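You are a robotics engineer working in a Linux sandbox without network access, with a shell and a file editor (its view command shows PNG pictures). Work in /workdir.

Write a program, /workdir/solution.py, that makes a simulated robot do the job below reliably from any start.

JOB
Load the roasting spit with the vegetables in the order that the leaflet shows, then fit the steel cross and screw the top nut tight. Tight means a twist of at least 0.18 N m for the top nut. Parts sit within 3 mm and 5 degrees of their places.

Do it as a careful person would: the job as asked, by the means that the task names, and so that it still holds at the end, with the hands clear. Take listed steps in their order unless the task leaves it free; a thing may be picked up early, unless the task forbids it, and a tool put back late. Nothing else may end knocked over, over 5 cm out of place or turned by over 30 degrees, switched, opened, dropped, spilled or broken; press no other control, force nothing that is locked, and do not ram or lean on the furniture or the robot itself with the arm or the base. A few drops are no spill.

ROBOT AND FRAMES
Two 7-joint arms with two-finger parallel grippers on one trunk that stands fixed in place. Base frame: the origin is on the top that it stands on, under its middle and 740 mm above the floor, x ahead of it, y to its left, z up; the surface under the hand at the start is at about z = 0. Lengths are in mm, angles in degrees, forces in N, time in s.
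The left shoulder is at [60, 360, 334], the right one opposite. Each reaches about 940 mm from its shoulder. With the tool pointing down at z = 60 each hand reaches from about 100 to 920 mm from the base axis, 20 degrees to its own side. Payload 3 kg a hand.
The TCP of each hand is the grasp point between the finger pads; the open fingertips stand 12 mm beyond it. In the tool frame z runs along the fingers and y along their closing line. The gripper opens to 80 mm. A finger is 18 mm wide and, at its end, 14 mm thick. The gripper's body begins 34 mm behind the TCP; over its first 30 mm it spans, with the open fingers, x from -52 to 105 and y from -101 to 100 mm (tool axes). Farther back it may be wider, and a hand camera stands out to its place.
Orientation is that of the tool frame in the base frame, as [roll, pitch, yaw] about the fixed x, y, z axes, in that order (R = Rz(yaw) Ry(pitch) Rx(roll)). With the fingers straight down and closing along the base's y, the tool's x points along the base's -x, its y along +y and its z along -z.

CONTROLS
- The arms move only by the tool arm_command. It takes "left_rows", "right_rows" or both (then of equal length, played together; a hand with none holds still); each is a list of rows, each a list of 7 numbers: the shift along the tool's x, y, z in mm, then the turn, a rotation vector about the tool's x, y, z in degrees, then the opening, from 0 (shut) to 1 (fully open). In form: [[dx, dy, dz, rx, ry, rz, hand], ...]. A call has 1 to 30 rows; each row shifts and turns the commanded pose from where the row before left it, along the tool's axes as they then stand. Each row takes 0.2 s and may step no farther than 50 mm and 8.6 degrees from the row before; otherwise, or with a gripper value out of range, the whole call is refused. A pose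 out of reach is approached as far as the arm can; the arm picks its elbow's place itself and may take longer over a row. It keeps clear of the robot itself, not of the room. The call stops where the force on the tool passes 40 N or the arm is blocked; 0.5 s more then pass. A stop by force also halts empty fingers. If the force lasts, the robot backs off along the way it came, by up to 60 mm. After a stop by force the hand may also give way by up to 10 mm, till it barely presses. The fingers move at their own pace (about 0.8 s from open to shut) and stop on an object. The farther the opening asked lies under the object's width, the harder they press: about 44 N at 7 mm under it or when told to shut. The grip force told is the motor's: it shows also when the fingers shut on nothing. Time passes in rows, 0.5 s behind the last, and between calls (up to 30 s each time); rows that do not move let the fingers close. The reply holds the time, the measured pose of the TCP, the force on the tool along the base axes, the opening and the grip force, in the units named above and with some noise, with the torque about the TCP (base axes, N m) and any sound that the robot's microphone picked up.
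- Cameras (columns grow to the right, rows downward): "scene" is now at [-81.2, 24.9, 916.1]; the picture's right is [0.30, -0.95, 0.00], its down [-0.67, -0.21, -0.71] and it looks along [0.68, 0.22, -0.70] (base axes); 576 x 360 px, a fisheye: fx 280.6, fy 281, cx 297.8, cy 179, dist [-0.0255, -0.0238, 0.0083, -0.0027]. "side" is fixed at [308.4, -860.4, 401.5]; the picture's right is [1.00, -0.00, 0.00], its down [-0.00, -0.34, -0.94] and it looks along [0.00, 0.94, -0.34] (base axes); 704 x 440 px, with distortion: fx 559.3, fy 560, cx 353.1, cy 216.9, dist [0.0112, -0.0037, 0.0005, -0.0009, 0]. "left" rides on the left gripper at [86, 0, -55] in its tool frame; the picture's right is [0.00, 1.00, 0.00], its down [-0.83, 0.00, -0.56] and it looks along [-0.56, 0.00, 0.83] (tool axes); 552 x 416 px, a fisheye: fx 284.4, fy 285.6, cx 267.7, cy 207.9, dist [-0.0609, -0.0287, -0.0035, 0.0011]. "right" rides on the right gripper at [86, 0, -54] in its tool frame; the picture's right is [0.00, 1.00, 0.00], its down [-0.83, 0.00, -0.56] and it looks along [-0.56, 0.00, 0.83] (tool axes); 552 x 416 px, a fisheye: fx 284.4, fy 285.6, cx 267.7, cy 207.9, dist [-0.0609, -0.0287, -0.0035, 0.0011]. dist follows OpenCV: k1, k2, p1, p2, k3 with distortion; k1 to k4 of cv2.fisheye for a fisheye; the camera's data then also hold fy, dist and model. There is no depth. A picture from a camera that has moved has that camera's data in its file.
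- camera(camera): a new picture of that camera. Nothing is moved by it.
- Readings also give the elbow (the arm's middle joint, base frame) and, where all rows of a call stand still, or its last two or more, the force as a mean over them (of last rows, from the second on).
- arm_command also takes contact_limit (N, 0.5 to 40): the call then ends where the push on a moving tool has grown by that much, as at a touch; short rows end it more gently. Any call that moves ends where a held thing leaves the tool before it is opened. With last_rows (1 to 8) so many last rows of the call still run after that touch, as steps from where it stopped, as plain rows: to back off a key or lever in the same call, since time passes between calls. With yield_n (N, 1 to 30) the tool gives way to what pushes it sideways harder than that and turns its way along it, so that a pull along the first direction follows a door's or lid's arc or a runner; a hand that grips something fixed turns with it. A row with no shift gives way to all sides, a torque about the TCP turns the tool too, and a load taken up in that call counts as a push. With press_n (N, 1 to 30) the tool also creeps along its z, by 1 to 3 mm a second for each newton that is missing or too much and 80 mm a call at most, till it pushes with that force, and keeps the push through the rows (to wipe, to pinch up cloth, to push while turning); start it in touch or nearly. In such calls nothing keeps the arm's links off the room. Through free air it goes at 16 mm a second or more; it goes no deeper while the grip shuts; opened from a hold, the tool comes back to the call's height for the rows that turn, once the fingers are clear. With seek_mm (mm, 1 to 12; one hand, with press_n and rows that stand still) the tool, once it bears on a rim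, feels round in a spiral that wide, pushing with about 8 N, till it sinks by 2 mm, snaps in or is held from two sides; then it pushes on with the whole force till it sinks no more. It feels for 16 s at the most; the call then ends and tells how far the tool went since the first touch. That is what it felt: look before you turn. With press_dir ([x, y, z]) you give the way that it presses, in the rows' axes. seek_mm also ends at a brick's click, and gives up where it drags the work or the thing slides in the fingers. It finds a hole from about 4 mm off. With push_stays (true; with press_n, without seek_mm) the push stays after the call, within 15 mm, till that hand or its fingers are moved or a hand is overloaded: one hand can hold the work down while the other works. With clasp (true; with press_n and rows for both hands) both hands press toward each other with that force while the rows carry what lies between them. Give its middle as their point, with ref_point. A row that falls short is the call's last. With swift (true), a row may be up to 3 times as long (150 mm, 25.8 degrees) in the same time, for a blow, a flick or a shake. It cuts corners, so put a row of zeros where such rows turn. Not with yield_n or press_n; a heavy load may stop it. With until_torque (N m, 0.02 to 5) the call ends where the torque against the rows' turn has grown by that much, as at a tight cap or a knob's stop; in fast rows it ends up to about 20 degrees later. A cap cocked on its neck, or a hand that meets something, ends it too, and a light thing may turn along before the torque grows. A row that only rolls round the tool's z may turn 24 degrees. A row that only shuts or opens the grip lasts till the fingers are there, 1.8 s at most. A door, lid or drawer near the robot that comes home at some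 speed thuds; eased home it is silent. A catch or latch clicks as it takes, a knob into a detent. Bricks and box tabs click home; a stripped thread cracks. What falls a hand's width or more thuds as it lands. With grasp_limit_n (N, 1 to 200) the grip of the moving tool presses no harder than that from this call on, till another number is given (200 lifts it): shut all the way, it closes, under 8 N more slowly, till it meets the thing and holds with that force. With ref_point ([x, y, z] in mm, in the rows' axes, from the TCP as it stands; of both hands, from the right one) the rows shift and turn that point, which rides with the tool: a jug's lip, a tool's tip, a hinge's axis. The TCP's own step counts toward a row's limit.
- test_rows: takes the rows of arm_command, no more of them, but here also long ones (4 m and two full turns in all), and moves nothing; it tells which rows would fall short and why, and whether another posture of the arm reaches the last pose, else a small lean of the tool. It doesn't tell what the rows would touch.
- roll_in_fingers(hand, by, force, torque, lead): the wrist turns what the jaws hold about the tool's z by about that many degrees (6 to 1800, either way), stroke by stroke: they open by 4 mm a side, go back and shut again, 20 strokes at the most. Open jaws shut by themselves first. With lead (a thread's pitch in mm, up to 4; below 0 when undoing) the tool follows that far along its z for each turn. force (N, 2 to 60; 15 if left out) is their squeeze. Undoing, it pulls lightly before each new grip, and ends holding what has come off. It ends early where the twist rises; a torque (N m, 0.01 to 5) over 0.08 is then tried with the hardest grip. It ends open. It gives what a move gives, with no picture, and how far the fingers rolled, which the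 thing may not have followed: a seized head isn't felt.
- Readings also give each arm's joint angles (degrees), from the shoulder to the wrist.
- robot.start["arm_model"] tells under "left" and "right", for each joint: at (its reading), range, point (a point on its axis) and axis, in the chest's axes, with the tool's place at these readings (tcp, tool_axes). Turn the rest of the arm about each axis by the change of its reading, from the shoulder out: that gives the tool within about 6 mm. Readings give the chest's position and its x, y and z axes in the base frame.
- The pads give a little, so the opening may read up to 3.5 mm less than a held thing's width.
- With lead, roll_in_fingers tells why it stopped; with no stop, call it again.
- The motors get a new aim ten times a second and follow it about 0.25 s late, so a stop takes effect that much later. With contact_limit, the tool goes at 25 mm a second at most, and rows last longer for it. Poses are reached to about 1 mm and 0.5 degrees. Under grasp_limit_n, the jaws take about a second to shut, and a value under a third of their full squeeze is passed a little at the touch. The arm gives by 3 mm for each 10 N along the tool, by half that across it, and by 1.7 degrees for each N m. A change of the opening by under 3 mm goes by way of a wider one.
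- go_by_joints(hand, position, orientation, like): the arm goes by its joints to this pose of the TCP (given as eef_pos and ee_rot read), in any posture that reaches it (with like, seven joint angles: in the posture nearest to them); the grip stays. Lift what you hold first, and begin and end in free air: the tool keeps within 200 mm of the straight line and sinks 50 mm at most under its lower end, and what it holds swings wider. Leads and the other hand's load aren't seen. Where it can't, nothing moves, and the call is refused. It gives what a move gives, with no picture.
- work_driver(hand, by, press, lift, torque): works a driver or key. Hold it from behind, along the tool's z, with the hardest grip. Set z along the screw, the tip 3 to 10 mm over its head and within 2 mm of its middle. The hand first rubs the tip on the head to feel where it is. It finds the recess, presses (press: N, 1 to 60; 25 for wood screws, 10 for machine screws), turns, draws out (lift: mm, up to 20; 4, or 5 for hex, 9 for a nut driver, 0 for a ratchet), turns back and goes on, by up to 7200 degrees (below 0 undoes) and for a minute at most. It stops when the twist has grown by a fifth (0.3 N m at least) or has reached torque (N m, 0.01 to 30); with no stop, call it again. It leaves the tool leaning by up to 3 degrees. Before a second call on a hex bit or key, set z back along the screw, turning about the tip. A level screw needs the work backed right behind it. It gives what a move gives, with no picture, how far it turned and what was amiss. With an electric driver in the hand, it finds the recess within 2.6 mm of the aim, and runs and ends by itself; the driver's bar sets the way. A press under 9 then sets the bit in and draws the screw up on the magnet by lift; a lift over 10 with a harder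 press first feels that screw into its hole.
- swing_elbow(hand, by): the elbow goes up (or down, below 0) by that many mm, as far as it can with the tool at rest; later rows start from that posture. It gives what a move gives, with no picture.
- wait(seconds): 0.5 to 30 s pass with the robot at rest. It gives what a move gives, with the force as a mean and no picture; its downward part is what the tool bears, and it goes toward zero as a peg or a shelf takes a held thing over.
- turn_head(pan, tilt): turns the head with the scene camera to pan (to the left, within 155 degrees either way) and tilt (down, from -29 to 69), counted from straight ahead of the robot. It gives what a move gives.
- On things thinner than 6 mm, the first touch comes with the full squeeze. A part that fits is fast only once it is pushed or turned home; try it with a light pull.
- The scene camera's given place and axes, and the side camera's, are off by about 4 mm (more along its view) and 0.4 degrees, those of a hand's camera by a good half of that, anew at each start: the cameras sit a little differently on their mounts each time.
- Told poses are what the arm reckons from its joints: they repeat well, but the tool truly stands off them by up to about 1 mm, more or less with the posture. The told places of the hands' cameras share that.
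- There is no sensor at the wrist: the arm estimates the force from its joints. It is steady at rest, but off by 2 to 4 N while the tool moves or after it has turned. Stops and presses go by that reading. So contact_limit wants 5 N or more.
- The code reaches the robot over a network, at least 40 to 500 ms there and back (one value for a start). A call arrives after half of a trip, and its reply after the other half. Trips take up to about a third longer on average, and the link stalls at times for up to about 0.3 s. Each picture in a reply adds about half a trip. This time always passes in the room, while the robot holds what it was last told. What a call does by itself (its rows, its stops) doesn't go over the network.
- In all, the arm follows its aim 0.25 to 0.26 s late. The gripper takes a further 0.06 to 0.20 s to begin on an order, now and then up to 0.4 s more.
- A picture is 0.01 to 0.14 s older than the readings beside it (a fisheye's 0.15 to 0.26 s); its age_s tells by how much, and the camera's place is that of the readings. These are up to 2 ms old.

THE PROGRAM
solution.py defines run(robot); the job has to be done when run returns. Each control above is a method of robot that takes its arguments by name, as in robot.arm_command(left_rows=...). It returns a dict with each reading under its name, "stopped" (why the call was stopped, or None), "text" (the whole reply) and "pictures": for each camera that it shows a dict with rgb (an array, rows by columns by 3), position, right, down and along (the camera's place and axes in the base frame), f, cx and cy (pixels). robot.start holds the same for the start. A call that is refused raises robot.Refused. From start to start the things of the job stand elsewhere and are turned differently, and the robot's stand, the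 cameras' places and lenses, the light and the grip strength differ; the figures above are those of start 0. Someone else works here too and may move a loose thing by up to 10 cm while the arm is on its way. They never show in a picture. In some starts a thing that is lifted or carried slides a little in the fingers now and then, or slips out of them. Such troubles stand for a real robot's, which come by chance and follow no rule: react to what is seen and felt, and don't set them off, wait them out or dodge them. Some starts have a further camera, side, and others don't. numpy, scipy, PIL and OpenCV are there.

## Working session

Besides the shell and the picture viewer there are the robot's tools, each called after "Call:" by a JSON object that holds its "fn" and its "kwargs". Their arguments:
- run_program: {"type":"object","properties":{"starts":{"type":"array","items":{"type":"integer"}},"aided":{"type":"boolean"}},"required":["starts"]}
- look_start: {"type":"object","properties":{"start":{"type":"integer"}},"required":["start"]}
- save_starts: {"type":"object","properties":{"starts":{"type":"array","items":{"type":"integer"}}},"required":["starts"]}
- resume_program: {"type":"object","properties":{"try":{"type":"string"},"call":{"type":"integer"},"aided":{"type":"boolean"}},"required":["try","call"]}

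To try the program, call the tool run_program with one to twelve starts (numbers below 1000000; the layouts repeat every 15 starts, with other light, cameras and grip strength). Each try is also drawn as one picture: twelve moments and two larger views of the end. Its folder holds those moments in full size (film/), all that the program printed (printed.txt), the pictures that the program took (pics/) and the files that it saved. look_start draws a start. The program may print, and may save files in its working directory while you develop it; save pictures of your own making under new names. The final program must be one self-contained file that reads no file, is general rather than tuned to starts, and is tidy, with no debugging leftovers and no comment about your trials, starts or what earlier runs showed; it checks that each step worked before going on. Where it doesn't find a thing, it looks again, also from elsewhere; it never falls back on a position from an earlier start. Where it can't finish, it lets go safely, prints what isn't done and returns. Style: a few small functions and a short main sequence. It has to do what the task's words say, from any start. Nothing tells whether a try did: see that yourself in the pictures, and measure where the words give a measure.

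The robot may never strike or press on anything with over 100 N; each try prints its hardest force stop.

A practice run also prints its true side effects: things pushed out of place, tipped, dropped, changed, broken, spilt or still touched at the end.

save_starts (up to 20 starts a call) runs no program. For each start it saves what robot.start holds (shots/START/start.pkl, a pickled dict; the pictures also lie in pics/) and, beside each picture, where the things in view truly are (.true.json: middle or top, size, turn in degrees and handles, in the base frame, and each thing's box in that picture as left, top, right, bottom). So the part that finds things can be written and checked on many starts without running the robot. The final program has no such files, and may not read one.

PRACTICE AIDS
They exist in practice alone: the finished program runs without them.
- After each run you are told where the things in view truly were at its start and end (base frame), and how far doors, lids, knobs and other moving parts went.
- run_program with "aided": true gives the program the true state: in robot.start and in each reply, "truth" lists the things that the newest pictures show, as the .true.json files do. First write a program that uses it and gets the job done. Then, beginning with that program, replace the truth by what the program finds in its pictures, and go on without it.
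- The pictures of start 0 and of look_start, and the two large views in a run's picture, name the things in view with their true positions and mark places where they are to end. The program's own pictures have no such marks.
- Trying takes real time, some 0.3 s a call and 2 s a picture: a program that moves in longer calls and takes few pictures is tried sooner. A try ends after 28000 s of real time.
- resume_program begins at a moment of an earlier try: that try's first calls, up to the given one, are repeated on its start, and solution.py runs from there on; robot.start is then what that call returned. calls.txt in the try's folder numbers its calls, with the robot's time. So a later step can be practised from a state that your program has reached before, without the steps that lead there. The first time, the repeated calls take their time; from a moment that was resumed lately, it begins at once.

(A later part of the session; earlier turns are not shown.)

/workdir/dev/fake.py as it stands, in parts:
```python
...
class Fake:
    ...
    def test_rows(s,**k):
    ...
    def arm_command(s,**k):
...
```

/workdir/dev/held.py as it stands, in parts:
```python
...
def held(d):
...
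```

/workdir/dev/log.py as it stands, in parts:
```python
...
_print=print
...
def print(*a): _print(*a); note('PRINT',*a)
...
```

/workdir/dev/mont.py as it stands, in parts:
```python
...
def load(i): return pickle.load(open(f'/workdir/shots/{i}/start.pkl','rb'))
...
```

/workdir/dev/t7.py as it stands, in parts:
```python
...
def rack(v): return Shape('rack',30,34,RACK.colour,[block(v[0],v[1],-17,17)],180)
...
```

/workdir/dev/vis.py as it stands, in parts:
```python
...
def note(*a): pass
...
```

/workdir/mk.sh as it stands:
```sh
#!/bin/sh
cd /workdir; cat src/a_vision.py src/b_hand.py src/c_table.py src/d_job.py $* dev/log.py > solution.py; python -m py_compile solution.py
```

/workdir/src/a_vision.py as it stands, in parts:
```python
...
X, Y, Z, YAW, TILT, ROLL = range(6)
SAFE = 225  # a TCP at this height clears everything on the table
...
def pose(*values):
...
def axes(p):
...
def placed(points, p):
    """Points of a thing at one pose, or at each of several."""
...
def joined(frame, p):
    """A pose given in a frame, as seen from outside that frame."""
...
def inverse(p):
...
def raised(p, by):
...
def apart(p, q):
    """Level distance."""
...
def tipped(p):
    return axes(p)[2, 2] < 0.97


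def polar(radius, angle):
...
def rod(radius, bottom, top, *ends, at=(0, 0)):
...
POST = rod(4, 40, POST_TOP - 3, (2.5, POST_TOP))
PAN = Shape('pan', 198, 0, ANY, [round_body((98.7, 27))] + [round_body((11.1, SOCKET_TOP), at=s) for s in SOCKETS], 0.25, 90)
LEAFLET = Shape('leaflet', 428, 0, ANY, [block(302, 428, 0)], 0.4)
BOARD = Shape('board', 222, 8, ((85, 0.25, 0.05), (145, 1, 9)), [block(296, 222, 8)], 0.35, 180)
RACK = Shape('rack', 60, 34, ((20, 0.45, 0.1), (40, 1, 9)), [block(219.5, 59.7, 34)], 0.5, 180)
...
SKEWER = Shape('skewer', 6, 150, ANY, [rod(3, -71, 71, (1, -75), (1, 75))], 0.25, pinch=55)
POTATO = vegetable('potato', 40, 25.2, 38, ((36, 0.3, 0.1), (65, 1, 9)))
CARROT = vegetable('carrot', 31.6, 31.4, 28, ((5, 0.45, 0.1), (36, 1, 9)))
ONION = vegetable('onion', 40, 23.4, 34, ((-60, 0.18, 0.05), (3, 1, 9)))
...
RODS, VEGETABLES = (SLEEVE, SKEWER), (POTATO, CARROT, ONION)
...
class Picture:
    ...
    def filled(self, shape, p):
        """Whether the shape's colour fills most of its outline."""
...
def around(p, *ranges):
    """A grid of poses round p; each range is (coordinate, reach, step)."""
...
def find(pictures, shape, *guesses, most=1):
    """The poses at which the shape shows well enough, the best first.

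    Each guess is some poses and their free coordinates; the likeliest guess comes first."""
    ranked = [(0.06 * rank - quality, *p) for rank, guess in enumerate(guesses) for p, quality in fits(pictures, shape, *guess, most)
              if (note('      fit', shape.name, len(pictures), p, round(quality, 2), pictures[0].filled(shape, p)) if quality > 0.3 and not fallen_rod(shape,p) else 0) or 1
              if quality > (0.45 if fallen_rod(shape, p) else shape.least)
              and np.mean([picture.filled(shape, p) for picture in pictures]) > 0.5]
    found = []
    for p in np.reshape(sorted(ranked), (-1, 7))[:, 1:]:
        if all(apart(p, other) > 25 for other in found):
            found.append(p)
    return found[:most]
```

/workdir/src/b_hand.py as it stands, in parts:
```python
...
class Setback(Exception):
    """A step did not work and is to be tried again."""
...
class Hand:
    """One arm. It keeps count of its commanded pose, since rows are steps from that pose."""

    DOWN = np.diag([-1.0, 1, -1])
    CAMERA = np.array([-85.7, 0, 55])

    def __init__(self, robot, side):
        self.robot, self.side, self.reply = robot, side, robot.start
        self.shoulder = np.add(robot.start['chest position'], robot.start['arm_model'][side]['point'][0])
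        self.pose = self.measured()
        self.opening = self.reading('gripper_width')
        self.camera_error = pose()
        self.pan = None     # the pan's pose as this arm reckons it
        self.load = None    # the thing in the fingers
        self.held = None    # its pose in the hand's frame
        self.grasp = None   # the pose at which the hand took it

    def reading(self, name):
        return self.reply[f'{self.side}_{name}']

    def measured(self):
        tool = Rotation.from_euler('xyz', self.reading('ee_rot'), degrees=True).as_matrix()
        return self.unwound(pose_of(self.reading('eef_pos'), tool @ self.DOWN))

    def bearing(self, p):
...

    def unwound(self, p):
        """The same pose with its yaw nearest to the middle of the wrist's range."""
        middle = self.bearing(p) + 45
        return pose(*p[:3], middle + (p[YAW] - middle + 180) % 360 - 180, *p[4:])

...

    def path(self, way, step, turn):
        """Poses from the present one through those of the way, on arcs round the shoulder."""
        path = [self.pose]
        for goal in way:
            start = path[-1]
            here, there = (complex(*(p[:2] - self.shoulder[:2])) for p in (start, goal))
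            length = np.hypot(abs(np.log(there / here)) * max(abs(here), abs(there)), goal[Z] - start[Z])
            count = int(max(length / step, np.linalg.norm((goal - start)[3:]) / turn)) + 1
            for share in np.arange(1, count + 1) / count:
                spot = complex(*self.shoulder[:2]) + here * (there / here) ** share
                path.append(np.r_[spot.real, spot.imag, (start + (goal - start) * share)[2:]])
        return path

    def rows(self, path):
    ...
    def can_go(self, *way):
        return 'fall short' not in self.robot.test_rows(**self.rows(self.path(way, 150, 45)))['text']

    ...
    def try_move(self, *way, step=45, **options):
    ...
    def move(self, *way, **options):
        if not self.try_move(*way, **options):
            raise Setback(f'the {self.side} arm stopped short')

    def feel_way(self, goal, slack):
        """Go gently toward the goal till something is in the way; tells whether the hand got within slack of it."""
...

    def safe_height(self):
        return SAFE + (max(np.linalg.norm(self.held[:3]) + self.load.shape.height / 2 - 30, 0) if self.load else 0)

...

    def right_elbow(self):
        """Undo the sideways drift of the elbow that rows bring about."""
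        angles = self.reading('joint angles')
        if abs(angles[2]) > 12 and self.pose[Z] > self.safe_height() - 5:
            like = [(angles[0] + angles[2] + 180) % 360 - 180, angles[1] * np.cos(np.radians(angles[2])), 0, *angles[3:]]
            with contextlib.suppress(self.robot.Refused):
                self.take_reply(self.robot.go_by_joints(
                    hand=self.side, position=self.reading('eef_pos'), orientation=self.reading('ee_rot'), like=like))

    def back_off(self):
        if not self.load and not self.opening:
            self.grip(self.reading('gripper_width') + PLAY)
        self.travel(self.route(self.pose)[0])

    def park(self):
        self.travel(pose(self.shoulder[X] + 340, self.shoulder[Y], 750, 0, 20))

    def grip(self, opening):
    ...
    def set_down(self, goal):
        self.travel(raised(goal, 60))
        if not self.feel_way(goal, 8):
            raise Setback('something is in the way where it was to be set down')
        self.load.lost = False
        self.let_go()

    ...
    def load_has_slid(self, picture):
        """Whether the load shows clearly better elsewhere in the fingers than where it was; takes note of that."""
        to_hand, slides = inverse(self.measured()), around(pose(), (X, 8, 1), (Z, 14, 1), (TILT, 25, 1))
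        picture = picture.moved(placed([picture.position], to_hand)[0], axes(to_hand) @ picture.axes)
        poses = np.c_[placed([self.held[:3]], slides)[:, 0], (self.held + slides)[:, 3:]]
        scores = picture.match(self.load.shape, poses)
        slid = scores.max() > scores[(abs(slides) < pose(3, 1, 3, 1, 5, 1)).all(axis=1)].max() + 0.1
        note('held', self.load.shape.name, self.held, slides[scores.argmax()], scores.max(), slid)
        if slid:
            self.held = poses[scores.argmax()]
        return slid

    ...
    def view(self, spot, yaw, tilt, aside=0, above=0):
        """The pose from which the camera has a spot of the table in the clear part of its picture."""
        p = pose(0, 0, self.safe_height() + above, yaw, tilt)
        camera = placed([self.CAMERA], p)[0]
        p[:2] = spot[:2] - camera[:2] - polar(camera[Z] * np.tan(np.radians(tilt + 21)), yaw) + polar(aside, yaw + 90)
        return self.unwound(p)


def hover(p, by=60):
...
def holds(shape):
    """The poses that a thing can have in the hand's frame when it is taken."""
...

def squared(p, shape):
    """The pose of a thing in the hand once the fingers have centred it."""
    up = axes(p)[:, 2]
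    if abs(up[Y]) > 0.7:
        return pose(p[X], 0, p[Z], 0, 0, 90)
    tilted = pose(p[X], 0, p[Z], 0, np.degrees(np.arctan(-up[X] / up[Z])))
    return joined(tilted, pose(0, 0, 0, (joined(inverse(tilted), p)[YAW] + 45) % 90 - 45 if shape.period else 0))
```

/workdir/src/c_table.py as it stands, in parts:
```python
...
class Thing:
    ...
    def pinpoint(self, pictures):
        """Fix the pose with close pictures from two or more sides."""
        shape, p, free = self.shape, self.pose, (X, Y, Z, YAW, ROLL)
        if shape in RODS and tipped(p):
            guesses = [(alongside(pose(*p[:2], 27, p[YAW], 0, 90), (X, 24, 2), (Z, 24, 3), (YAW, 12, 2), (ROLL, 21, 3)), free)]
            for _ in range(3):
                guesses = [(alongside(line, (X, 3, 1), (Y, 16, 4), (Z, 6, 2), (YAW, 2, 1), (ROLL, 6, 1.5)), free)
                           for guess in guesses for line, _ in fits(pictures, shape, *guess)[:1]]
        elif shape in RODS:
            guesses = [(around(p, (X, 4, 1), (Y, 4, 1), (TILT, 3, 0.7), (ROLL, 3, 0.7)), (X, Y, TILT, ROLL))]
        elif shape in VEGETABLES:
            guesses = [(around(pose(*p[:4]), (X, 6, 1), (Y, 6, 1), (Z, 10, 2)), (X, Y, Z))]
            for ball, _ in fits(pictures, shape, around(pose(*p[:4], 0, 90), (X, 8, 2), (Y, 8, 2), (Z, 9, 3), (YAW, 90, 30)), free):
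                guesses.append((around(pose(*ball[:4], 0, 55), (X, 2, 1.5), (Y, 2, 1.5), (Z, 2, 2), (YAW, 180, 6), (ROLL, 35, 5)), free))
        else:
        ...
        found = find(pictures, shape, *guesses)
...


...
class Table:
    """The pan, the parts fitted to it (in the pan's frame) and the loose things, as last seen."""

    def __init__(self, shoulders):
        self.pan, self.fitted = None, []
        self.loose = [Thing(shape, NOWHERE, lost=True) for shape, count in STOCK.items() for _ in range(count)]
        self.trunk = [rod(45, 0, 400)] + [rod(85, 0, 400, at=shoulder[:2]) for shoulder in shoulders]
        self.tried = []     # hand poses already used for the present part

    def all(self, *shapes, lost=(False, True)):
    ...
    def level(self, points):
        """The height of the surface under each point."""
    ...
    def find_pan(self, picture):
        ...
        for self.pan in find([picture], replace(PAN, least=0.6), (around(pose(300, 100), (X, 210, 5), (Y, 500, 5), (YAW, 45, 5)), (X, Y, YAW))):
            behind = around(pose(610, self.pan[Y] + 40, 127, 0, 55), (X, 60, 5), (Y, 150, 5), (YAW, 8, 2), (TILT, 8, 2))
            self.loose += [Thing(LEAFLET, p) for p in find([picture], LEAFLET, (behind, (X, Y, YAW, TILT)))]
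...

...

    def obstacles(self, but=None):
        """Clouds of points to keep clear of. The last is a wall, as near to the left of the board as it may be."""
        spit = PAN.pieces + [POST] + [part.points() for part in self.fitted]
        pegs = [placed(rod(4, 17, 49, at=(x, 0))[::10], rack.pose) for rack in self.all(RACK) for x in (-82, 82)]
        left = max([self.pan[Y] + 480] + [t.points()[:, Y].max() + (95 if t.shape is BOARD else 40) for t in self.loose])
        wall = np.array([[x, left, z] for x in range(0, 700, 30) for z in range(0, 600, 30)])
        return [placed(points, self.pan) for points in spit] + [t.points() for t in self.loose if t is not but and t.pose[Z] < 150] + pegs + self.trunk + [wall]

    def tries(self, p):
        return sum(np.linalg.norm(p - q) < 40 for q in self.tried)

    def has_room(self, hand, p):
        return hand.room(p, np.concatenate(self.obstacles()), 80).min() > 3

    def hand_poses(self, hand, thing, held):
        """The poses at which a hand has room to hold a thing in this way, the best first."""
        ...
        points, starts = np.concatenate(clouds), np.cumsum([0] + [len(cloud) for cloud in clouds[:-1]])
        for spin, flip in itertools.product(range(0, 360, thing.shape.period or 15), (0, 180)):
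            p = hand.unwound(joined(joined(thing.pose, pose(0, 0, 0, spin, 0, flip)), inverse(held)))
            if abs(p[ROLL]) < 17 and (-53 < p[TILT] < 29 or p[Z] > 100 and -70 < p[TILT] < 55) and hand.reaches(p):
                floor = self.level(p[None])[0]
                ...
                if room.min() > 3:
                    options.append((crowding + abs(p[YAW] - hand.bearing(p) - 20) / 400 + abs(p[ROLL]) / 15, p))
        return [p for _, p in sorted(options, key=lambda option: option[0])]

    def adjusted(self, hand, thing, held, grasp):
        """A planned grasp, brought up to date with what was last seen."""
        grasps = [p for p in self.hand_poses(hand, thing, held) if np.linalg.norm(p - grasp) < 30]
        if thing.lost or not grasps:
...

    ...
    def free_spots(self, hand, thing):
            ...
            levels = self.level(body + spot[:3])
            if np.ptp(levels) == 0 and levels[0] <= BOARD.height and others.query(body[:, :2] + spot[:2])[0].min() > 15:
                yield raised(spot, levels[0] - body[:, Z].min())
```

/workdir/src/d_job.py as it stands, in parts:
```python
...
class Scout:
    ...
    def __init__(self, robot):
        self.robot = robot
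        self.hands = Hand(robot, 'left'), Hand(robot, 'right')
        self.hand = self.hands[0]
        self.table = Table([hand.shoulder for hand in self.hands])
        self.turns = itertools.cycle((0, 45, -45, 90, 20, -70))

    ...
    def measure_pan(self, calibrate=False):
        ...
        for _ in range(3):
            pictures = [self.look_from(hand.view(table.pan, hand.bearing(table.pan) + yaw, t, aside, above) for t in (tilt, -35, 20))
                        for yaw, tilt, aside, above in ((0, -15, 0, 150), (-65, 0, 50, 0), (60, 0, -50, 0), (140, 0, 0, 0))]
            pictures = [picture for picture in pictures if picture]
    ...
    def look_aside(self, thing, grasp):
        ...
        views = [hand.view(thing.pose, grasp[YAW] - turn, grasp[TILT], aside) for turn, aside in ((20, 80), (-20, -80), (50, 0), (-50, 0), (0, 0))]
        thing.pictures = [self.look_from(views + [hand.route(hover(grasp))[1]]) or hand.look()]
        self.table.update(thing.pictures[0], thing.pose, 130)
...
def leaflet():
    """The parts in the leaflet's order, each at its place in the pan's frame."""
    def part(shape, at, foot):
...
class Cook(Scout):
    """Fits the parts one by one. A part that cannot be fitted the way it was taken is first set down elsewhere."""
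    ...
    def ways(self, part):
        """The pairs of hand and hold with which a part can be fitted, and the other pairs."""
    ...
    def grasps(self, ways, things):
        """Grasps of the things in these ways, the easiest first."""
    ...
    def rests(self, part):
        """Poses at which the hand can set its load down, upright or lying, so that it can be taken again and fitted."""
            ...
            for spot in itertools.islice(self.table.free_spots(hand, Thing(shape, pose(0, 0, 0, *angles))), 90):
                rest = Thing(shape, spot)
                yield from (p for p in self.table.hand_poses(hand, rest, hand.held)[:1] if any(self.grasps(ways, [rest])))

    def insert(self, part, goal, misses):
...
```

View /workdir/v/a.png

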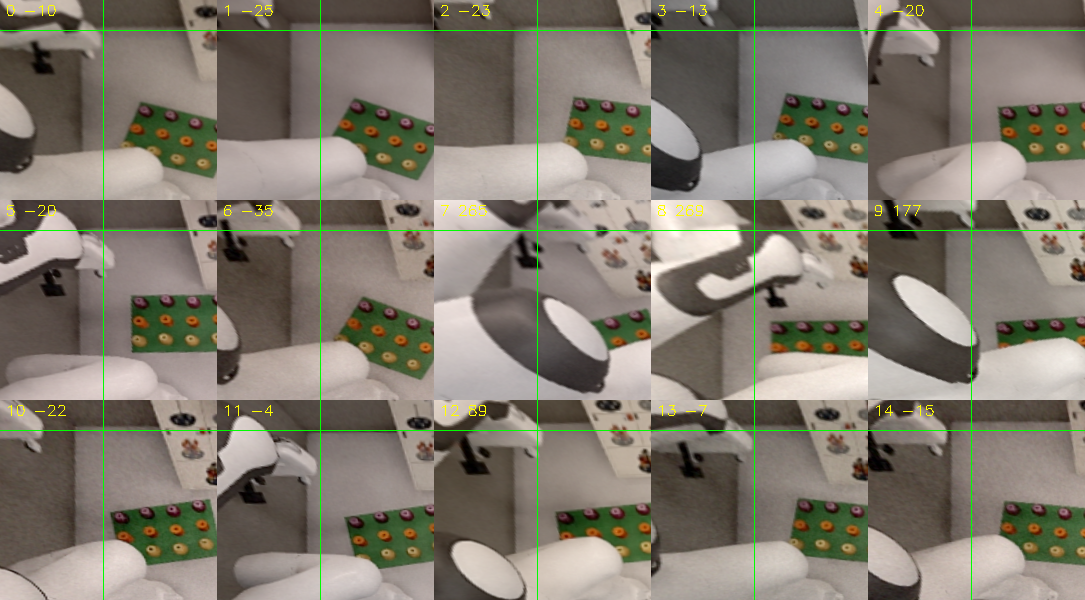

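```bash
cd /workdir; cp -r src old/src_014; cat > /tmp/ed.py <<'E'
import re
def edit(f,*pairs):
    s=open(f'/workdir/src/{f}.py').read()
    for a,b in pairs:
        assert s.count(a)==1,(f,a,s.count(a)); s=s.replace(a,b)
    open(f'/workdir/src/{f}.py','w').write(s)
def between(f,a,b,new):
    s=open(f'/workdir/src/{f}.py').read(); assert s.count(a)==1,(a,s.count(a)); i=s.index(a); j=s.index(b,i)
    open(f'/workdir/src/{f}.py','w').write(s[:i]+new+s[j:])
E
cp /tmp/ed.py dev/ed.py; cd dev; python - <<'E'
from ed import *
edit('a_vision',("((36, 0.3, 0.1), (65, 1, 9))","((30, 0.3, 0.1), (65, 1, 9))"),("(36, 1, 9)","(34, 1, 9)"),
 ("axes(p)[2, 2] < 0.97","axes(p)[2, 2] < 0.95"),
 ("and np.mean([picture.filled(shape, p) for picture in pictures]) > 0.5]","and any(picture.filled(shape, p) for picture in pictures)]"))
edit('b_hand',
("""    CAMERA = np.array([-85.7, 0, 55])

    def __init__(self, robot, side):
        self.robot, self.side, self.reply = robot, side, robot.start
        self.shoulder = np.add(robot.start['chest position'], robot.start['arm_model'][side]['point'][0])
""","""    CAMERA = np.array([-85.7, 0, 55])
    FINGER = np.array([[(-9, 0, -12), (9, 14, 34)], [(-11, 0, 10), (11, 28, 34)]])      # boxes round one half of the hand
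    BODY = np.array([[(-20, 0, 34), (20, 101, 100)], [(-31, 0, 43), (31, 101, 100)],
                     [(-115, 0, 50), (52, 20, 95)], [(-50, 0, 100), (50, 50, 295)]])
    WRIST_RADIUS = 85

    def __init__(self, robot, side, table):
        self.robot, self.side, self.table, self.reply = robot, side, table, robot.start
        self.mirror = 1 if side == 'right' else -1
        self.shoulder = np.add(robot.start['chest position'], robot.start['arm_model'][side]['point'][0])
        table.trunk.append(rod(85, 0, 400, at=self.shoulder[:2]))
"""),
("""        self.grasp = None   # the pose at which the hand took it
""","""        self.grasp = None   # the pose at which the hand took it
        self.blocked = []   # poses that the arm stopped short of
"""))
between('b_hand',"    def unwound(self, p):","    def path(",'''    def twist(self, p):
        """How far the wrist is turned from the middle of its range."""
        return p[YAW] - self.bearing(p) - 40 * self.mirror

    def unwound(self, p):
        """The same pose with the least twist."""
        return p - pose(0, 0, 0, 360 * round(self.twist(p) / 360))

    def wrist(self, p):
        up, outward = axes(p)[:, 2], np.r_[polar(1, self.bearing(p)), 0]
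        across = outward - up * (up @ outward)
        return p[:3] + 207 * up - 88 * across / np.linalg.norm(across)

    def within_walls(self, p):
        corners = [(x, y, z) for box in [*self.FINGER + [0, 40, 0], *self.BODY] for x in box[:, X] for y in (-box[1, Y], box[1, Y]) for z in box[:, Z]]
        return self.table.encloses(np.r_[placed(corners, p), self.wrist(p) + self.WRIST_RADIUS * np.r_[np.eye(3), -np.eye(3)]])

    def reaches(self, p):
        """Whether the arm can come down on this pose with its elbow up, and clear of the walls."""
        wrist = self.wrist(p) - self.shoulder
        if np.hypot(*wrist[:2]) < 222 or np.linalg.norm(wrist) > 690 or wrist[Z] < 105 - self.shoulder[Z] or abs(self.twist(p)) > 128:
            return False
        lifted = complex(np.hypot(*wrist[:2]), wrist[Z] + self.lifted(p)[Z] - p[Z])
        elbow = 327 * np.cos(np.angle(lifted) + np.arccos(min((abs(lifted) ** 2 + 327 ** 2 - 393 ** 2) / (654 * abs(lifted)), 1)))
        return self.shoulder[Y] + elbow * wrist[Y] / lifted.real < max(450, p[Y]) and self.within_walls(p)

    def room(self, p, points, opening):
        """The distance of each point from the hand and wrist at this pose."""
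        boxes = np.r_[self.FINGER + [0, opening / 2, 0], self.BODY]
        local = axes(p).T @ (points - p[:3]).T
        local[Y] = abs(local[Y])
        to_hand = ((local - np.clip(local, boxes[:, 0, :, None], boxes[:, 1, :, None])) ** 2).sum(axis=1).min(axis=0) ** 0.5
        return np.minimum(to_hand, np.linalg.norm(points - self.wrist(p), axis=1) - self.WRIST_RADIUS)

''')
edit('b_hand',
("""        return 'fall short' not in self.robot.test_rows(""","""        if any(np.linalg.norm(p - q) < 30 for q in self.blocked for p in self.path(way, 30, 15)[2:]):
            return False
        return 'fall short' not in self.robot.test_rows("""),
("""        if not self.try_move(*way, **options):
            raise Setback(f'the {self.side} arm stopped short')
""","""        if not self.try_move(*way, **options):
            self.blocked.append(way[-1])
            raise (Setback if len(self.blocked) < 6 else Stuck)(f'the {self.side} arm stopped short')
"""))
between('b_hand',"    def safe_height(self):","    def right_elbow",'''    def lifted(self, p):
        """The same pose, high enough for the hand and its load to clear everything on the table."""
        hang = np.linalg.norm(self.held[:3]) + self.load.shape.height / 2 - 30 if self.load else 0
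        return raised(p, max(SAFE + max(hang, 2 * abs(p[TILT]) - 60, 0) - p[Z], 0))

    def route(self, goal):
        """Up, across and down; where that is too tight, the hand turns over the middle of the table."""
        way = [self.lifted(self.pose), self.lifted(goal)]
        across = self.path(way, 50, 15)[len(self.path(way[:1], 50, 15)):-1]
        if self.table.pan is not None and not self.table.has_room(self, *across):
            way[1:1] = [pose(430, self.table.pan[Y] - 100 * self.mirror, *p[2:]) for p in way]
        return way + [goal]

    def travel(self, goal):
        for stage in self.path(self.route(goal), 300, 360):
            if abs(stage - self.pose).max() > 1:
                self.move(stage, step=45 if stage[Z] > SAFE - 5 else 28)
                self.right_elbow()

''')
edit('b_hand',("self.pose[Z] > self.safe_height() - 5:","self.pose[Z] > self.lifted(self.pose)[Z] - 5 and abs(self.pose[TILT]) < 45:"),
("self.travel(self.route(self.pose)[0])","self.travel(self.lifted(self.pose))"),
("self.shoulder[X] + 340, self.shoulder[Y], 750","self.shoulder[X] + 450, self.shoulder[Y], 730"),
("if not self.feel_way(goal, 8):","if not self.feel_way(goal, 18):"),
("p = pose(0, 0, self.safe_height() + above, yaw, tilt)","p = raised(self.lifted(pose(0, 0, 0, yaw, tilt)), above)"),
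("""        to_hand, slides = inverse(self.measured()), around(pose(), (X, 8, 1), (Z, 14, 1), (TILT, 25, 1))
""","""        to_hand, slides = inverse(self.measured()), around(pose(), (X, 8, 1), (Z, 14, 1), (TILT, 25, 1))
        if self.load.shape.period:
            slides = np.r_[slides, around(pose(), (X, 3, 1), (Z, 5, 1), (TILT, 4, 1), (YAW, 10, 1))]
"""),("pose(3, 1, 3, 1, 5, 1)","pose(3, 1, 3, 2, 5, 1)"))
edit('c_table',
("guesses = [(around(p, (X, 4, 1), (Y, 4, 1), (TILT, 3, 0.7), (ROLL, 3, 0.7)), (X, Y, TILT, ROLL))]","guesses = [(around(pose(*p[:4]), (X, 9, 1), (Y, 9, 1), (TILT, 3.6, 0.9), (ROLL, 3.6, 0.9)), (X, Y, TILT, ROLL))]"),
("    def __init__(self, shoulders):\n        self.pan, self.fitted = None, []","    def __init__(self):\n        self.pan, self.walls, self.fitted = None, None, []"),
(" + [rod(85, 0, 400, at=shoulder[:2]) for shoulder in shoulders]",""),
("""            behind = around(""","""            self.walls = 730, self.pan[Y] + 555, self.pan[Y] - 700
            behind = around("""),
("abs(p[YAW] - hand.bearing(p) - 20) / 400","abs(hand.twist(p) + 20 * hand.mirror) / 400"),
("    def hand_poses(self, hand, thing, held):","    def hand_poses(self, hand, thing, held, slack=0):"),
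("if abs(p[ROLL]) < 17 and (-53 < p[TILT] < 29 or p[Z] > 100 and -70 < p[TILT] < 55) and hand.reaches(p):",
 "if abs(p[ROLL]) < 17 + slack and abs(p[TILT] + 11) < (62 if p[Z] > 100 else 40) + slack and hand.reaches(p) and hand.within_walls(hover(p)):"),
("self.hand_poses(hand, thing, held) if np.linalg","self.hand_poses(hand, thing, held, slack=5) if np.linalg"),
("yield raised(spot, levels[0] - body[:, Z].min())","yield raised(spot, levels[0] + max(-body[:, Z].min(), axes(spot)[2, 2] * thing.shape.height / 2))"),
("if np.ptp(levels) == 0 and levels[0] <= BOARD.height and others.query(body[:, :2] + spot[:2])[0].min() > 15:",
 "untried = all(apart(spot, p) > 40 for p in self.tried)\n            if untried and np.ptp(levels) == 0 and levels[0] <= BOARD.height and others.query(body[:, :2] + spot[:2])[0].min() > 15:"))
between('c_table',"    def obstacles(","    def tries(",'''    def obstacles(self, but=None):
        """Clouds of points to keep clear of."""
        spit = PAN.pieces + [POST] + [part.points() for part in self.fitted]
        pegs = [placed(rod(4, 17, 49, at=(x, 0))[::10], rack.pose) for rack in self.all(RACK) for x in (-82, 82)]
        return [placed(points, self.pan) for points in spit] + [t.points() for t in self.loose if t is not but and t.pose[Z] < 150] + pegs + self.trunk

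    def encloses(self, points):
        """Whether the points keep to the work place: it has walls behind and on the left, and other things on the right."""
        back, left, right = self.walls
        return np.all((points[:, X] < back) & (points[:, Y] < left) & ((points[:, Y] > right) | (points[:, Z] > 300)))

''')
between('c_table',"    def has_room(","    def hand_poses(",'''    def has_room(self, hand, *poses):
        points = np.concatenate(self.obstacles())
        return all(hand.within_walls(p) and hand.room(p, points, 80).min() > 3 for p in poses)

''')
edit('d_job',("""        self.robot = robot
        self.hands = Hand(robot, 'left'), Hand(robot, 'right')
        self.hand = self.hands[0]
        self.table = Table([hand.shoulder for hand in self.hands])
""","""        self.robot, self.table = robot, Table()
        self.hands = Hand(robot, 'left', self.table), Hand(robot, 'right', self.table)
        self.hand = self.hands[0]
"""),("(140, 0, 0, 0))]","(140 * hand.mirror, 0, 0, 0))]"),("[hand.route(hover(grasp))[1]]","[hand.lifted(hover(grasp))]"))
E
cd ..; grep -n "safe_height" src/*; ./mk.sh; export OMP_NUM_THREADS=1; (python dev/fake.py 0 7 & python dev/fake.py 1 8; wait)
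```

```text
Stopped: no carrot is to be seen. Not fitted: carrot, carrot, potato, onion, potato, onion, cross, nut
layout 0 clock 668 lifts 13 cpu 120
carrot: things are not where they were seen before
Stopped: no carrot is to be seen. Not fitted: carrot, carrot, carrot, potato, onion, potato, onion, cross, nut
layout 7 clock 865 lifts 15 cpu 133
carrot: things are not where they were seen before
carrot: things are not where they were seen before
Stopped: no carrot is to be seen. Not fitted: carrot, carrot, potato, onion, potato, onion, cross, nut
layout 1 clock 929 lifts 13 cpu 156
Stopped: no carrot is to be seen. Not fitted: carrot, carrot, carrot, carrot, potato, onion, potato, onion, cross, nut
layout 8 clock 766 lifts 14 cpu 116
```

```bash
cd /workdir; sed -i 's/(34, 1, 9)/(36, 1, 9)/' src/a_vision.py; ./mk.sh; export OMP_NUM_THREADS=1; (python dev/fake.py 0 7 & python dev/fake.py 1 8; wait); grep -c "\[430.0" /tmp/fk/log[0178].txt
```

```text
Done: the spit is loaded and its nut is tight.
layout 0 clock 581 lifts 19 cpu 82
Done: the spit is loaded and its nut is tight.
layout 7 clock 698 lifts 22 cpu 88
Done: the spit is loaded and its nut is tight.
layout 1 clock 581 lifts 19 cpu 82
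Done: the spit is loaded and its nut is tight.
layout 8 clock 695 lifts 22 cpu 97
/tmp/fk/log0.txt:0
/tmp/fk/log1.txt:0
/tmp/fk/log7.txt:1
/tmp/fk/log8.txt:0
```

```bash
cd /workdir/dev; cat > cover.py <<'E'
from fake import *
import collections
def setup(i,k):
    f=Fake(i); c=Cook(f); T=c.table; T.pan=f.pan; T.pan[YAW]=(T.pan[YAW]+45)%90-45; T.walls=730,T.pan[Y]+555,T.pan[Y]-700
    T.loose=f.T+[Thing(LEAFLET,pose(610,T.pan[Y]+40,127,0,55))]; parts=leaflet()
    for p in parts[:k]: T.loose.remove(T.all(p.shape)[0]); T.fitted.append(p)
    return c,T,parts[k]
def plan(c,T,part,t):
    good,other=c.ways(part)
    if any(c.grasps(good,[t])): return 'direct'
    for hand,_,held,g in c.grasps(other,[t]):
        c.hand=hand; hand.held=held; hand.pose=g; p=t.pose; t.pose=raised(p,300)
        ok=any(True for _ in c.rests(part)); t.pose=p
        return 'relay' if ok else 'norest'
    return 'none'
if __name__=='__main__':
    i,k,n=map(int,sys.argv[1:4]); c,T,part=setup(i,k); t=T.all(part.shape)[0]; rng=np.random.default_rng(0); C=collections.Counter(); t0=time.time()
    im=np.full((700,1300,3),255,np.uint8); P=lambda q:(int(600+T.pan[Y]-q[1]),int(760-q[0]))
    for q in np.concatenate(T.obstacles(t)): cv2.circle(im,P(q),1,(120,120,120),-1)
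    while sum(C.values())<n:
        t.pose=pose(rng.uniform(100,720),T.pan[Y]+(rng.uniform(-600,150) if part.shape in RODS else rng.uniform(-150,560)),0,rng.uniform(0,360),0,90); L=T.level(t.points()); t.pose[Z]=L.max()+part.shape.width/2
        O=np.concatenate(T.obstacles(t)); O=O[O[:,Z]>8.5]
        if np.ptp(L)>0 or KDTree(O[:,:2]).query(t.points()[:,:2])[0].min()<6: continue
        r=plan(c,T,part,t); C[r]+=1
        cv2.line(im,*[P(q) for q in placed([[0,0,s*part.shape.height/2] for s in(1,-1)],t.pose)],dict(direct=(0,160,0),relay=(255,0,0),norest=(255,0,255),none=(0,0,255))[r],3 if part.shape in RODS else 8)
    _print(C,time.time()-t0); cv2.imwrite(f'/tmp/cov{k}.png',cv2.resize(im,None,fx=.5,fy=.5,interpolation=cv2.INTER_AREA))
E
export OMP_NUM_THREADS=1; (python cover.py 0 2 70 & python cover.py 0 7 90; wait); python -c "
import cv2,numpy as np; cv2.imwrite('/workdir/v/a.png',np.hstack([cv2.imread(f'/tmp/cov{k}.png') for k in (2,7)]))"
```

```text
Traceback (most recent call last):
  File "/workdir/dev/cover.py", line 26, in <module>
    _print(C,time.time()-t0); cv2.imwrite(f'/tmp/cov{k}.png',cv2.resize(im,None,fx=.5,fy=.5,interpolation=cv2.INTER_AREA))
    ^^^^^^
NameError: name '_print' is not defined. Did you mean: 'print'?
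Traceback (most recent call last):
  File "/workdir/dev/cover.py", line 26, in <module>
    _print(C,time.time()-t0); cv2.imwrite(f'/tmp/cov{k}.png',cv2.resize(im,None,fx=.5,fy=.5,interpolation=cv2.INTER_AREA))
    ^^^^^^
NameError: name '_print' is not defined. Did you mean: 'print'?
[ WARN:0@0.026] global loadsave.cpp:275 findDecoder imread_('/tmp/cov2.png'): can't open/read file: check file path/integrity
[ WARN:0@0.026] global loadsave.cpp:275 findDecoder imread_('/tmp/cov7.png'): can't open/read file: check file path/integrity
Traceback (most recent call last):
  File "<string>", line 2, in <module>
    import cv2,numpy as np; cv2.imwrite('/workdir/v/a.png',np.hstack([cv2.imread(f'/tmp/cov{k}.png') for k in (2,7)]))
                            ~~~~~~~~~~~^^^^^^^^^^^^^^^^^^^^^^^^^^^^^^^^^^^^^^^^^^^^^^^^^^^^^^^^^^^^^^^^^^^^^^^^^^^^^^^
cv2.error: OpenCV(4.12.0) :-1: error: (-5:Bad argument) in function 'imwrite'
> Overload resolution failed:
>  - img data type = object is not supported
>  - Expected Ptr<cv::UMat> for argument 'img'
```

View /workdir/v/a.png

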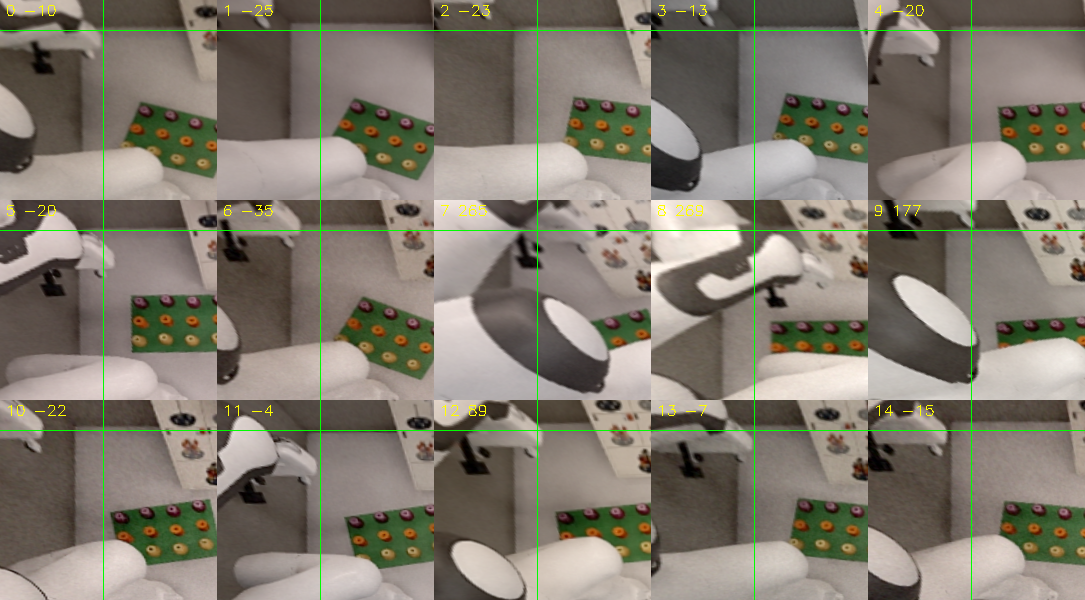

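```bash
cd /workdir/dev; sed -i 's/_print(C/print(C/' cover.py; cat > cov.sh <<'E'
export OMP_NUM_THREADS=1; (python cover.py $1 $2 $4 & python cover.py $1 $3 $4; wait); python -c "
import cv2,numpy as np; cv2.imwrite('/workdir/v/a.png',np.hstack([cv2.imread(f'/tmp/cov{k}.png') for k in ($2,$3)]))"
E
sh cov.sh 0 2 7 80
```

```text
Counter({'relay': 29, 'none': 28, 'direct': 23}) 244.4580512046814
Counter({'direct': 35, 'relay': 32, 'none': 12, 'norest': 1}) 360.4208037853241
```

View /workdir/v/a.png

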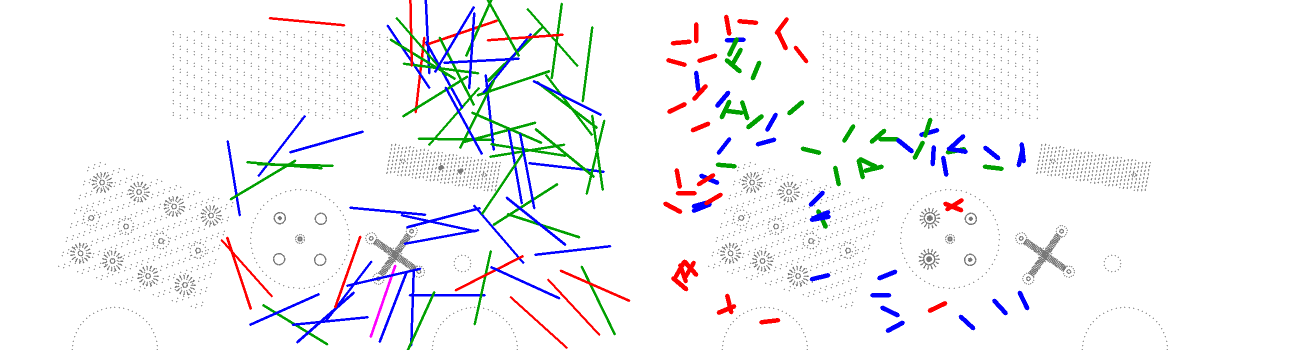

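```bash
cd /workdir/dev; python - <<'E'
from ed import *
edit('b_hand',("if abs(up[Y]) > 0.7:","if abs(up[Y]) > 0.25 and shape in VEGETABLES:"))
edit('c_table',("""        for spin, flip in itertools.product(range(0, 360, thing.shape.period or 15), (0, 180)):
            p = hand.unwound(joined(joined(thing.pose, pose(0, 0, 0, spin, 0, flip)), inverse(held)))
""","""        skews = range(-72, 73, 18) if abs(held[ROLL]) == 90 else [0]      # to be shifted only, a vegetable may be taken askew
        for skew, spin, flip in itertools.product(skews, range(0, 360, thing.shape.period or 15), (0, 180)):
            p = hand.unwound(joined(joined(thing.pose + pose(0, 0, 0, skew), pose(0, 0, 0, spin, 0, flip)), inverse(held)))
"""),("+ abs(p[ROLL]) / 15, p))","+ abs(p[ROLL]) / 15 + abs(skew) / 30, p))"))
E
cd ..; ./mk.sh; grep -h -B1 "slipped out" runs/01[34]*/log.txt | grep "#" | sed -E 's/ F .* w / w /; s/ q .*\]//' | cut -c1-200; cd dev; sh cov.sh 0 11 7 60
```

```text
   #245 344s/592 arm_ l  [386.0, 222.0, 224.7] [-179.5, 0.1, -150.1] w 0.0 21.7 stopped in row 6 (left hand): the held thing left the tool; the commanded pose is now the measured one
   #433 607s/1032 arm_ r  [292.9, 164.0, 225.2] [179.9, 0.0, -96.9] w 8.5 0.1 heard: thud
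   #715 1115s/2562 arm_ l  [431.9, -7.0, 224.6] [-179.9, -0.2, 130.1] w 0.0 21.0 heard: thud stopped in row 21 (left hand): the held thing left the tool; the commanded pose is now the measured one
   #64 103s/171 arm_ r  [426.1, -393.0, 323.7] [180.0, 0.1, -118.1] w 0.0 21.3
   #274 428s/727 arm_ r  [246.8, 253.8, 225.5] [179.7, 0.0, -59.8] w 3.1 0.0 heard: thud
   #520 813s/1346 arm_ l  [430.5, 133.8, 224.6] [179.9, 0.0, 166.0] w 0.0 22.2 heard: thud stopped in row 6 (left hand): the held thing left the tool; the commanded pose is now the measured one
   #89 157s/259 arm_ r  [403.2, -6.5, 321.2] [-179.8, 0.3, -106.4] w 0.0 24.1 stopped in row 6 (right hand): the held thing left the tool; the commanded pose is now the measured one
   #441 751s/1192 arm_ l  [250.7, 554.4, 225.1] [179.9, -31.8, -89.9] w 0.0 24.6 stopped in row 1 (left hand): the held thing left the tool; the commanded pose is now the measured one
   #566 960s/1641 arm_ r  [360.0, 157.0, 225.1] [180.0, -0.2, -61.1] w 0.0 25.0 stopped in row 6 (right hand): the held thing left the tool; the commanded pose is now the measured one
   #195 334s/548 arm_ r  [384.4, 144.6, 226.0] [-180.0, -0.1, -60.3] w 0.0 17.2 heard: thud
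   #326 564s/914 arm_ r  [310.9, 158.8, 226.1] [-179.9, 0.0, -60.1] w 0.0 18.7 stopped in row 6 (right hand): the held thing left the tool; the commanded pose is now the measured one
   #417 725s/1165 arm_ l  [384.1, 197.4, 225.8] [-179.7, -12.0, 165.2] w 0.0 18.5 heard: thud stopped in row 7 (left hand): the held thing left the tool; the commanded pose is now the measured one
Counter({'relay': 23, 'none': 22, 'direct': 15}) 198.75645780563354
Counter({'relay': 27, 'none': 23, 'direct': 10}) 206.16925621032715
```

View /workdir/v/a.png

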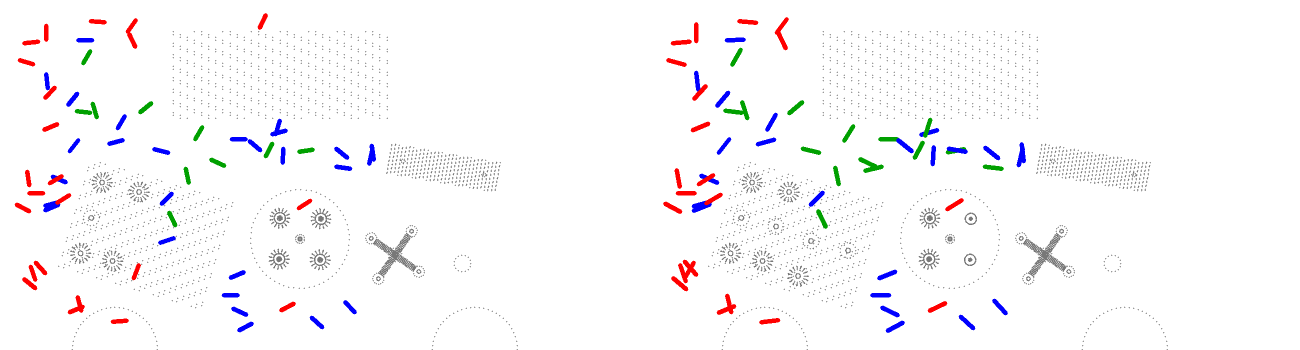

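```bash
cd /workdir/dev; cat > t17.py <<'E'
from cover import *
c,T,part=setup(0,7); t=T.all(part.shape)[0]; H=holds(part.shape)[-1]; print(repr(H[ROLL]),H)
for p in (pose(400,500,20,10,0,90),pose(220,490,20,40,0,90),pose(680,330,20,40,0,90),joined(T.pan,pose(66,0,32,30,0,90))):
    t.pose=p
    for h in c.hands:
        n=[0,0,0]; pts=np.concatenate(T.obstacles(t)); best=-9
        for yaw in range(0,360,10):
            for tilt in range(-50,30,10):
                q=h.unwound(hover(pose(*p[:3],yaw,tilt),5)); a=h.within_walls(q) and h.within_walls(hover(q)); b=h.reaches(q); n[0]+=a; n[1]+=b
                if a and b: r=min(h.room(x,pts,58).min() for x in (q,hover(q))); n[2]+=r>3; best=max(best,r)
        print(p,h.side,n,round(best,1),len(T.hand_poses(h,t,H)))
E
python t17.py
```

```text
np.float64(-89.99999999999999) [  0.   0.  -5.   0.   0. -90.]
[400. 500.  20.  10.   0.  90.] left [np.int64(13), np.int64(11), np.int64(3)] 12.3 0
[400. 500.  20.  10.   0.  90.] right [np.int64(13), 0, 0] -9 0
[220. 490.  20.  40.   0.  90.] left [np.int64(19), np.int64(0), 0] -9 0
[220. 490.  20.  40.   0.  90.] right [np.int64(19), 0, 0] -9 0
[680. 330.  20.  40.   0.  90.] left [np.int64(15), np.int64(9), np.int64(0)] 0.0 0
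[680. 330.  20.  40.   0.  90.] right [np.int64(15), 0, 0] -9 0
[348.  -11.2  32.   29.    0.   90. ] left [np.int64(288), np.int64(207), np.int64(2)] 4.1 0
[348.  -11.2  32.   29.    0.   90. ] right [np.int64(288), np.int64(200), np.int64(2)] 4.1 0
```

```bash
cd /workdir/dev; python - <<'E'
from ed import *
edit('c_table',("""        skews = range(-72, 73, 18) if abs(held[ROLL]) == 90 else [0]      # to be shifted only, a vegetable may be taken askew
        for skew, spin, flip in itertools.product(skews, range(0, 360, thing.shape.period or 15), (0, 180)):
            p = hand.unwound(joined(joined(thing.pose + pose(0, 0, 0, skew), pose(0, 0, 0, spin, 0, flip)), inverse(held)))
""","""        for p, skew in approaches(thing, held):
            p = hand.unwound(p)
"""),("+ abs(skew) / 30, p))","+ skew, p))"))
edit('b_hand',("def squared(p, shape):",'''def approaches(thing, held):
    """The poses of a hand that holds a thing in this way, each with a measure of how far askew it is."""
    if abs(held[ROLL]) > 45 and tipped(thing.pose):     # a vegetable held crosswise is only shifted, so any approach will do
        yaw = np.angle(complex(*axes(thing.pose)[:2, 2]), deg=True)
        return [(hover(pose(*thing.pose[:3], yaw + turn, tilt), 5), abs((turn + 45) % 90 - 45) / 30 + abs(tilt) / 200)
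                for turn in range(0, 360, 10) for tilt in (-50, -40, -25, 0, 25)]
    return [(joined(joined(thing.pose, pose(0, 0, 0, spin, 0, flip)), inverse(held)), 0)
            for spin in range(0, 360, thing.shape.period or 15) for flip in (0, 180)]


def squared(p, shape):'''),
("""        to_hand = ((local - np.clip(local, boxes[:, 0, :, None], boxes[:, 1, :, None])) ** 2).sum(axis=1).min(axis=0) ** 0.5
        return np.minimum(to_hand, np.linalg.norm(points - self.wrist(p), axis=1) - self.WRIST_RADIUS)
""","""        room = np.linalg.norm(points - self.wrist(p), axis=1) - self.WRIST_RADIUS
        near = (abs(local[X] + 30) < 125) & (local[Y] < 140) & (local[Z] > -50)
        gaps = local[:, near] - np.clip(local[:, near], boxes[:, 0, :, None], boxes[:, 1, :, None])
        room[near] = np.minimum(room[near], (gaps ** 2).sum(axis=1).min(axis=0) ** 0.5)
        return room
"""),("np.linalg.norm(wrist) > 690","np.linalg.norm(wrist) > 700"))
edit('d_job',("""                rest = Thing(shape, spot)
                yield from (p for p in self.table.hand_poses(hand, rest, hand.held)[:1] if any(self.grasps(ways, [rest])))
""","""                if any(self.grasps(ways, [Thing(shape, spot)])):
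                    yield from self.table.hand_poses(hand, Thing(shape, spot), hand.held)[:1]
"""))
E
cat > inject.py <<'E'


# ---- development: drops on purpose
_travel=Hand.travel; _plan={}; _rng=[]
def _dropping_travel(self, goal):
    if not _rng:
        _rng.append(np.random.default_rng(int(self.robot.start['pictures']['scene']['rgb'].sum()))); r=_rng[0]
        for k in PLAN(r): _plan[int(k)]=r.choice([0,0,r.uniform(0,.8)])
    k=len(self.table.fitted)
    if self.load and k in _plan and (_plan[k]==0 or apart(goal,self.pose)>20):
        share=_plan.pop(k)
        if share: path=self.path([self.lifted(goal)],20,10); self.move(path[int(share*len(path))])
        else: self.move(self.pose+(goal-self.pose)*_rng[0].uniform(.3,1))
        note('INJECT',k,self.pose)
        self.opening=self.load.shape.width+8; self.robot.arm_command(**self.rows([self.pose]*2)); self.grip(0)
    _travel(self,goal)
Hand.travel=_dropping_travel
E
cat > plan_rods.py <<'E'
PLAN=lambda r:[0,*r.choice([1,2,3,4],2,replace=False)][r.integers(2):]
_leaflet=leaflet
leaflet=lambda:_leaflet()[:5]
E
cat > plan_top.py <<'E'
PLAN=lambda r:[5,6]
_leaflet=leaflet
leaflet=lambda:_leaflet()[:5]+_leaflet()[-2:]
E
cd ..; ./mk.sh; cd dev; sh cov.sh 0 2 7 60; cd ..; export OMP_NUM_THREADS=1; (SLIP=2,8,12 python dev/fake.py 0 & SLIP=1,7,9,11 python dev/fake.py 8; wait); ./mk.sh dev/inject.py dev/plan_rods.py
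```

```text
Counter({'relay': 29, 'none': 16, 'direct': 15}) 158.84685969352722
Counter({'direct': 27, 'relay': 22, 'none': 10, 'norest': 1}) 328.745539188385
   drop sleeve [278.4 -50.7   9.    8.2   0.   90. ]
sleeve: it slipped out of the fingers
   drop onion [319.9 726.8  28.   14.8   0.   52. ]
onion: it slipped out of the fingers
   drop potato [184.8 672.5  28.  328.6   0.   90. ]
potato: it slipped out of the fingers
   drop potato [342.5 141.5  28.  262.6   0.   90. ]
potato: it slipped out of the fingers
onion: things are not where they were seen before
onion: things are not where they were seen before
Done: the spit is loaded and its nut is tight.
layout 8 clock 1065 lifts 29 cpu 182
   drop skewer [ 329.8 -214.7    3.     8.2    0.    90. ]
skewer: it slipped out of the fingers
   drop onion [325.9 192.8  28.   14.8   0.   52. ]
onion: it slipped out of the fingers
   drop potato [217.7 270.9  28.  328.6   0.   90. ]
potato: it slipped out of the fingers
Done: the spit is loaded and its nut is tight.
layout 0 clock 803 lifts 24 cpu 206
```

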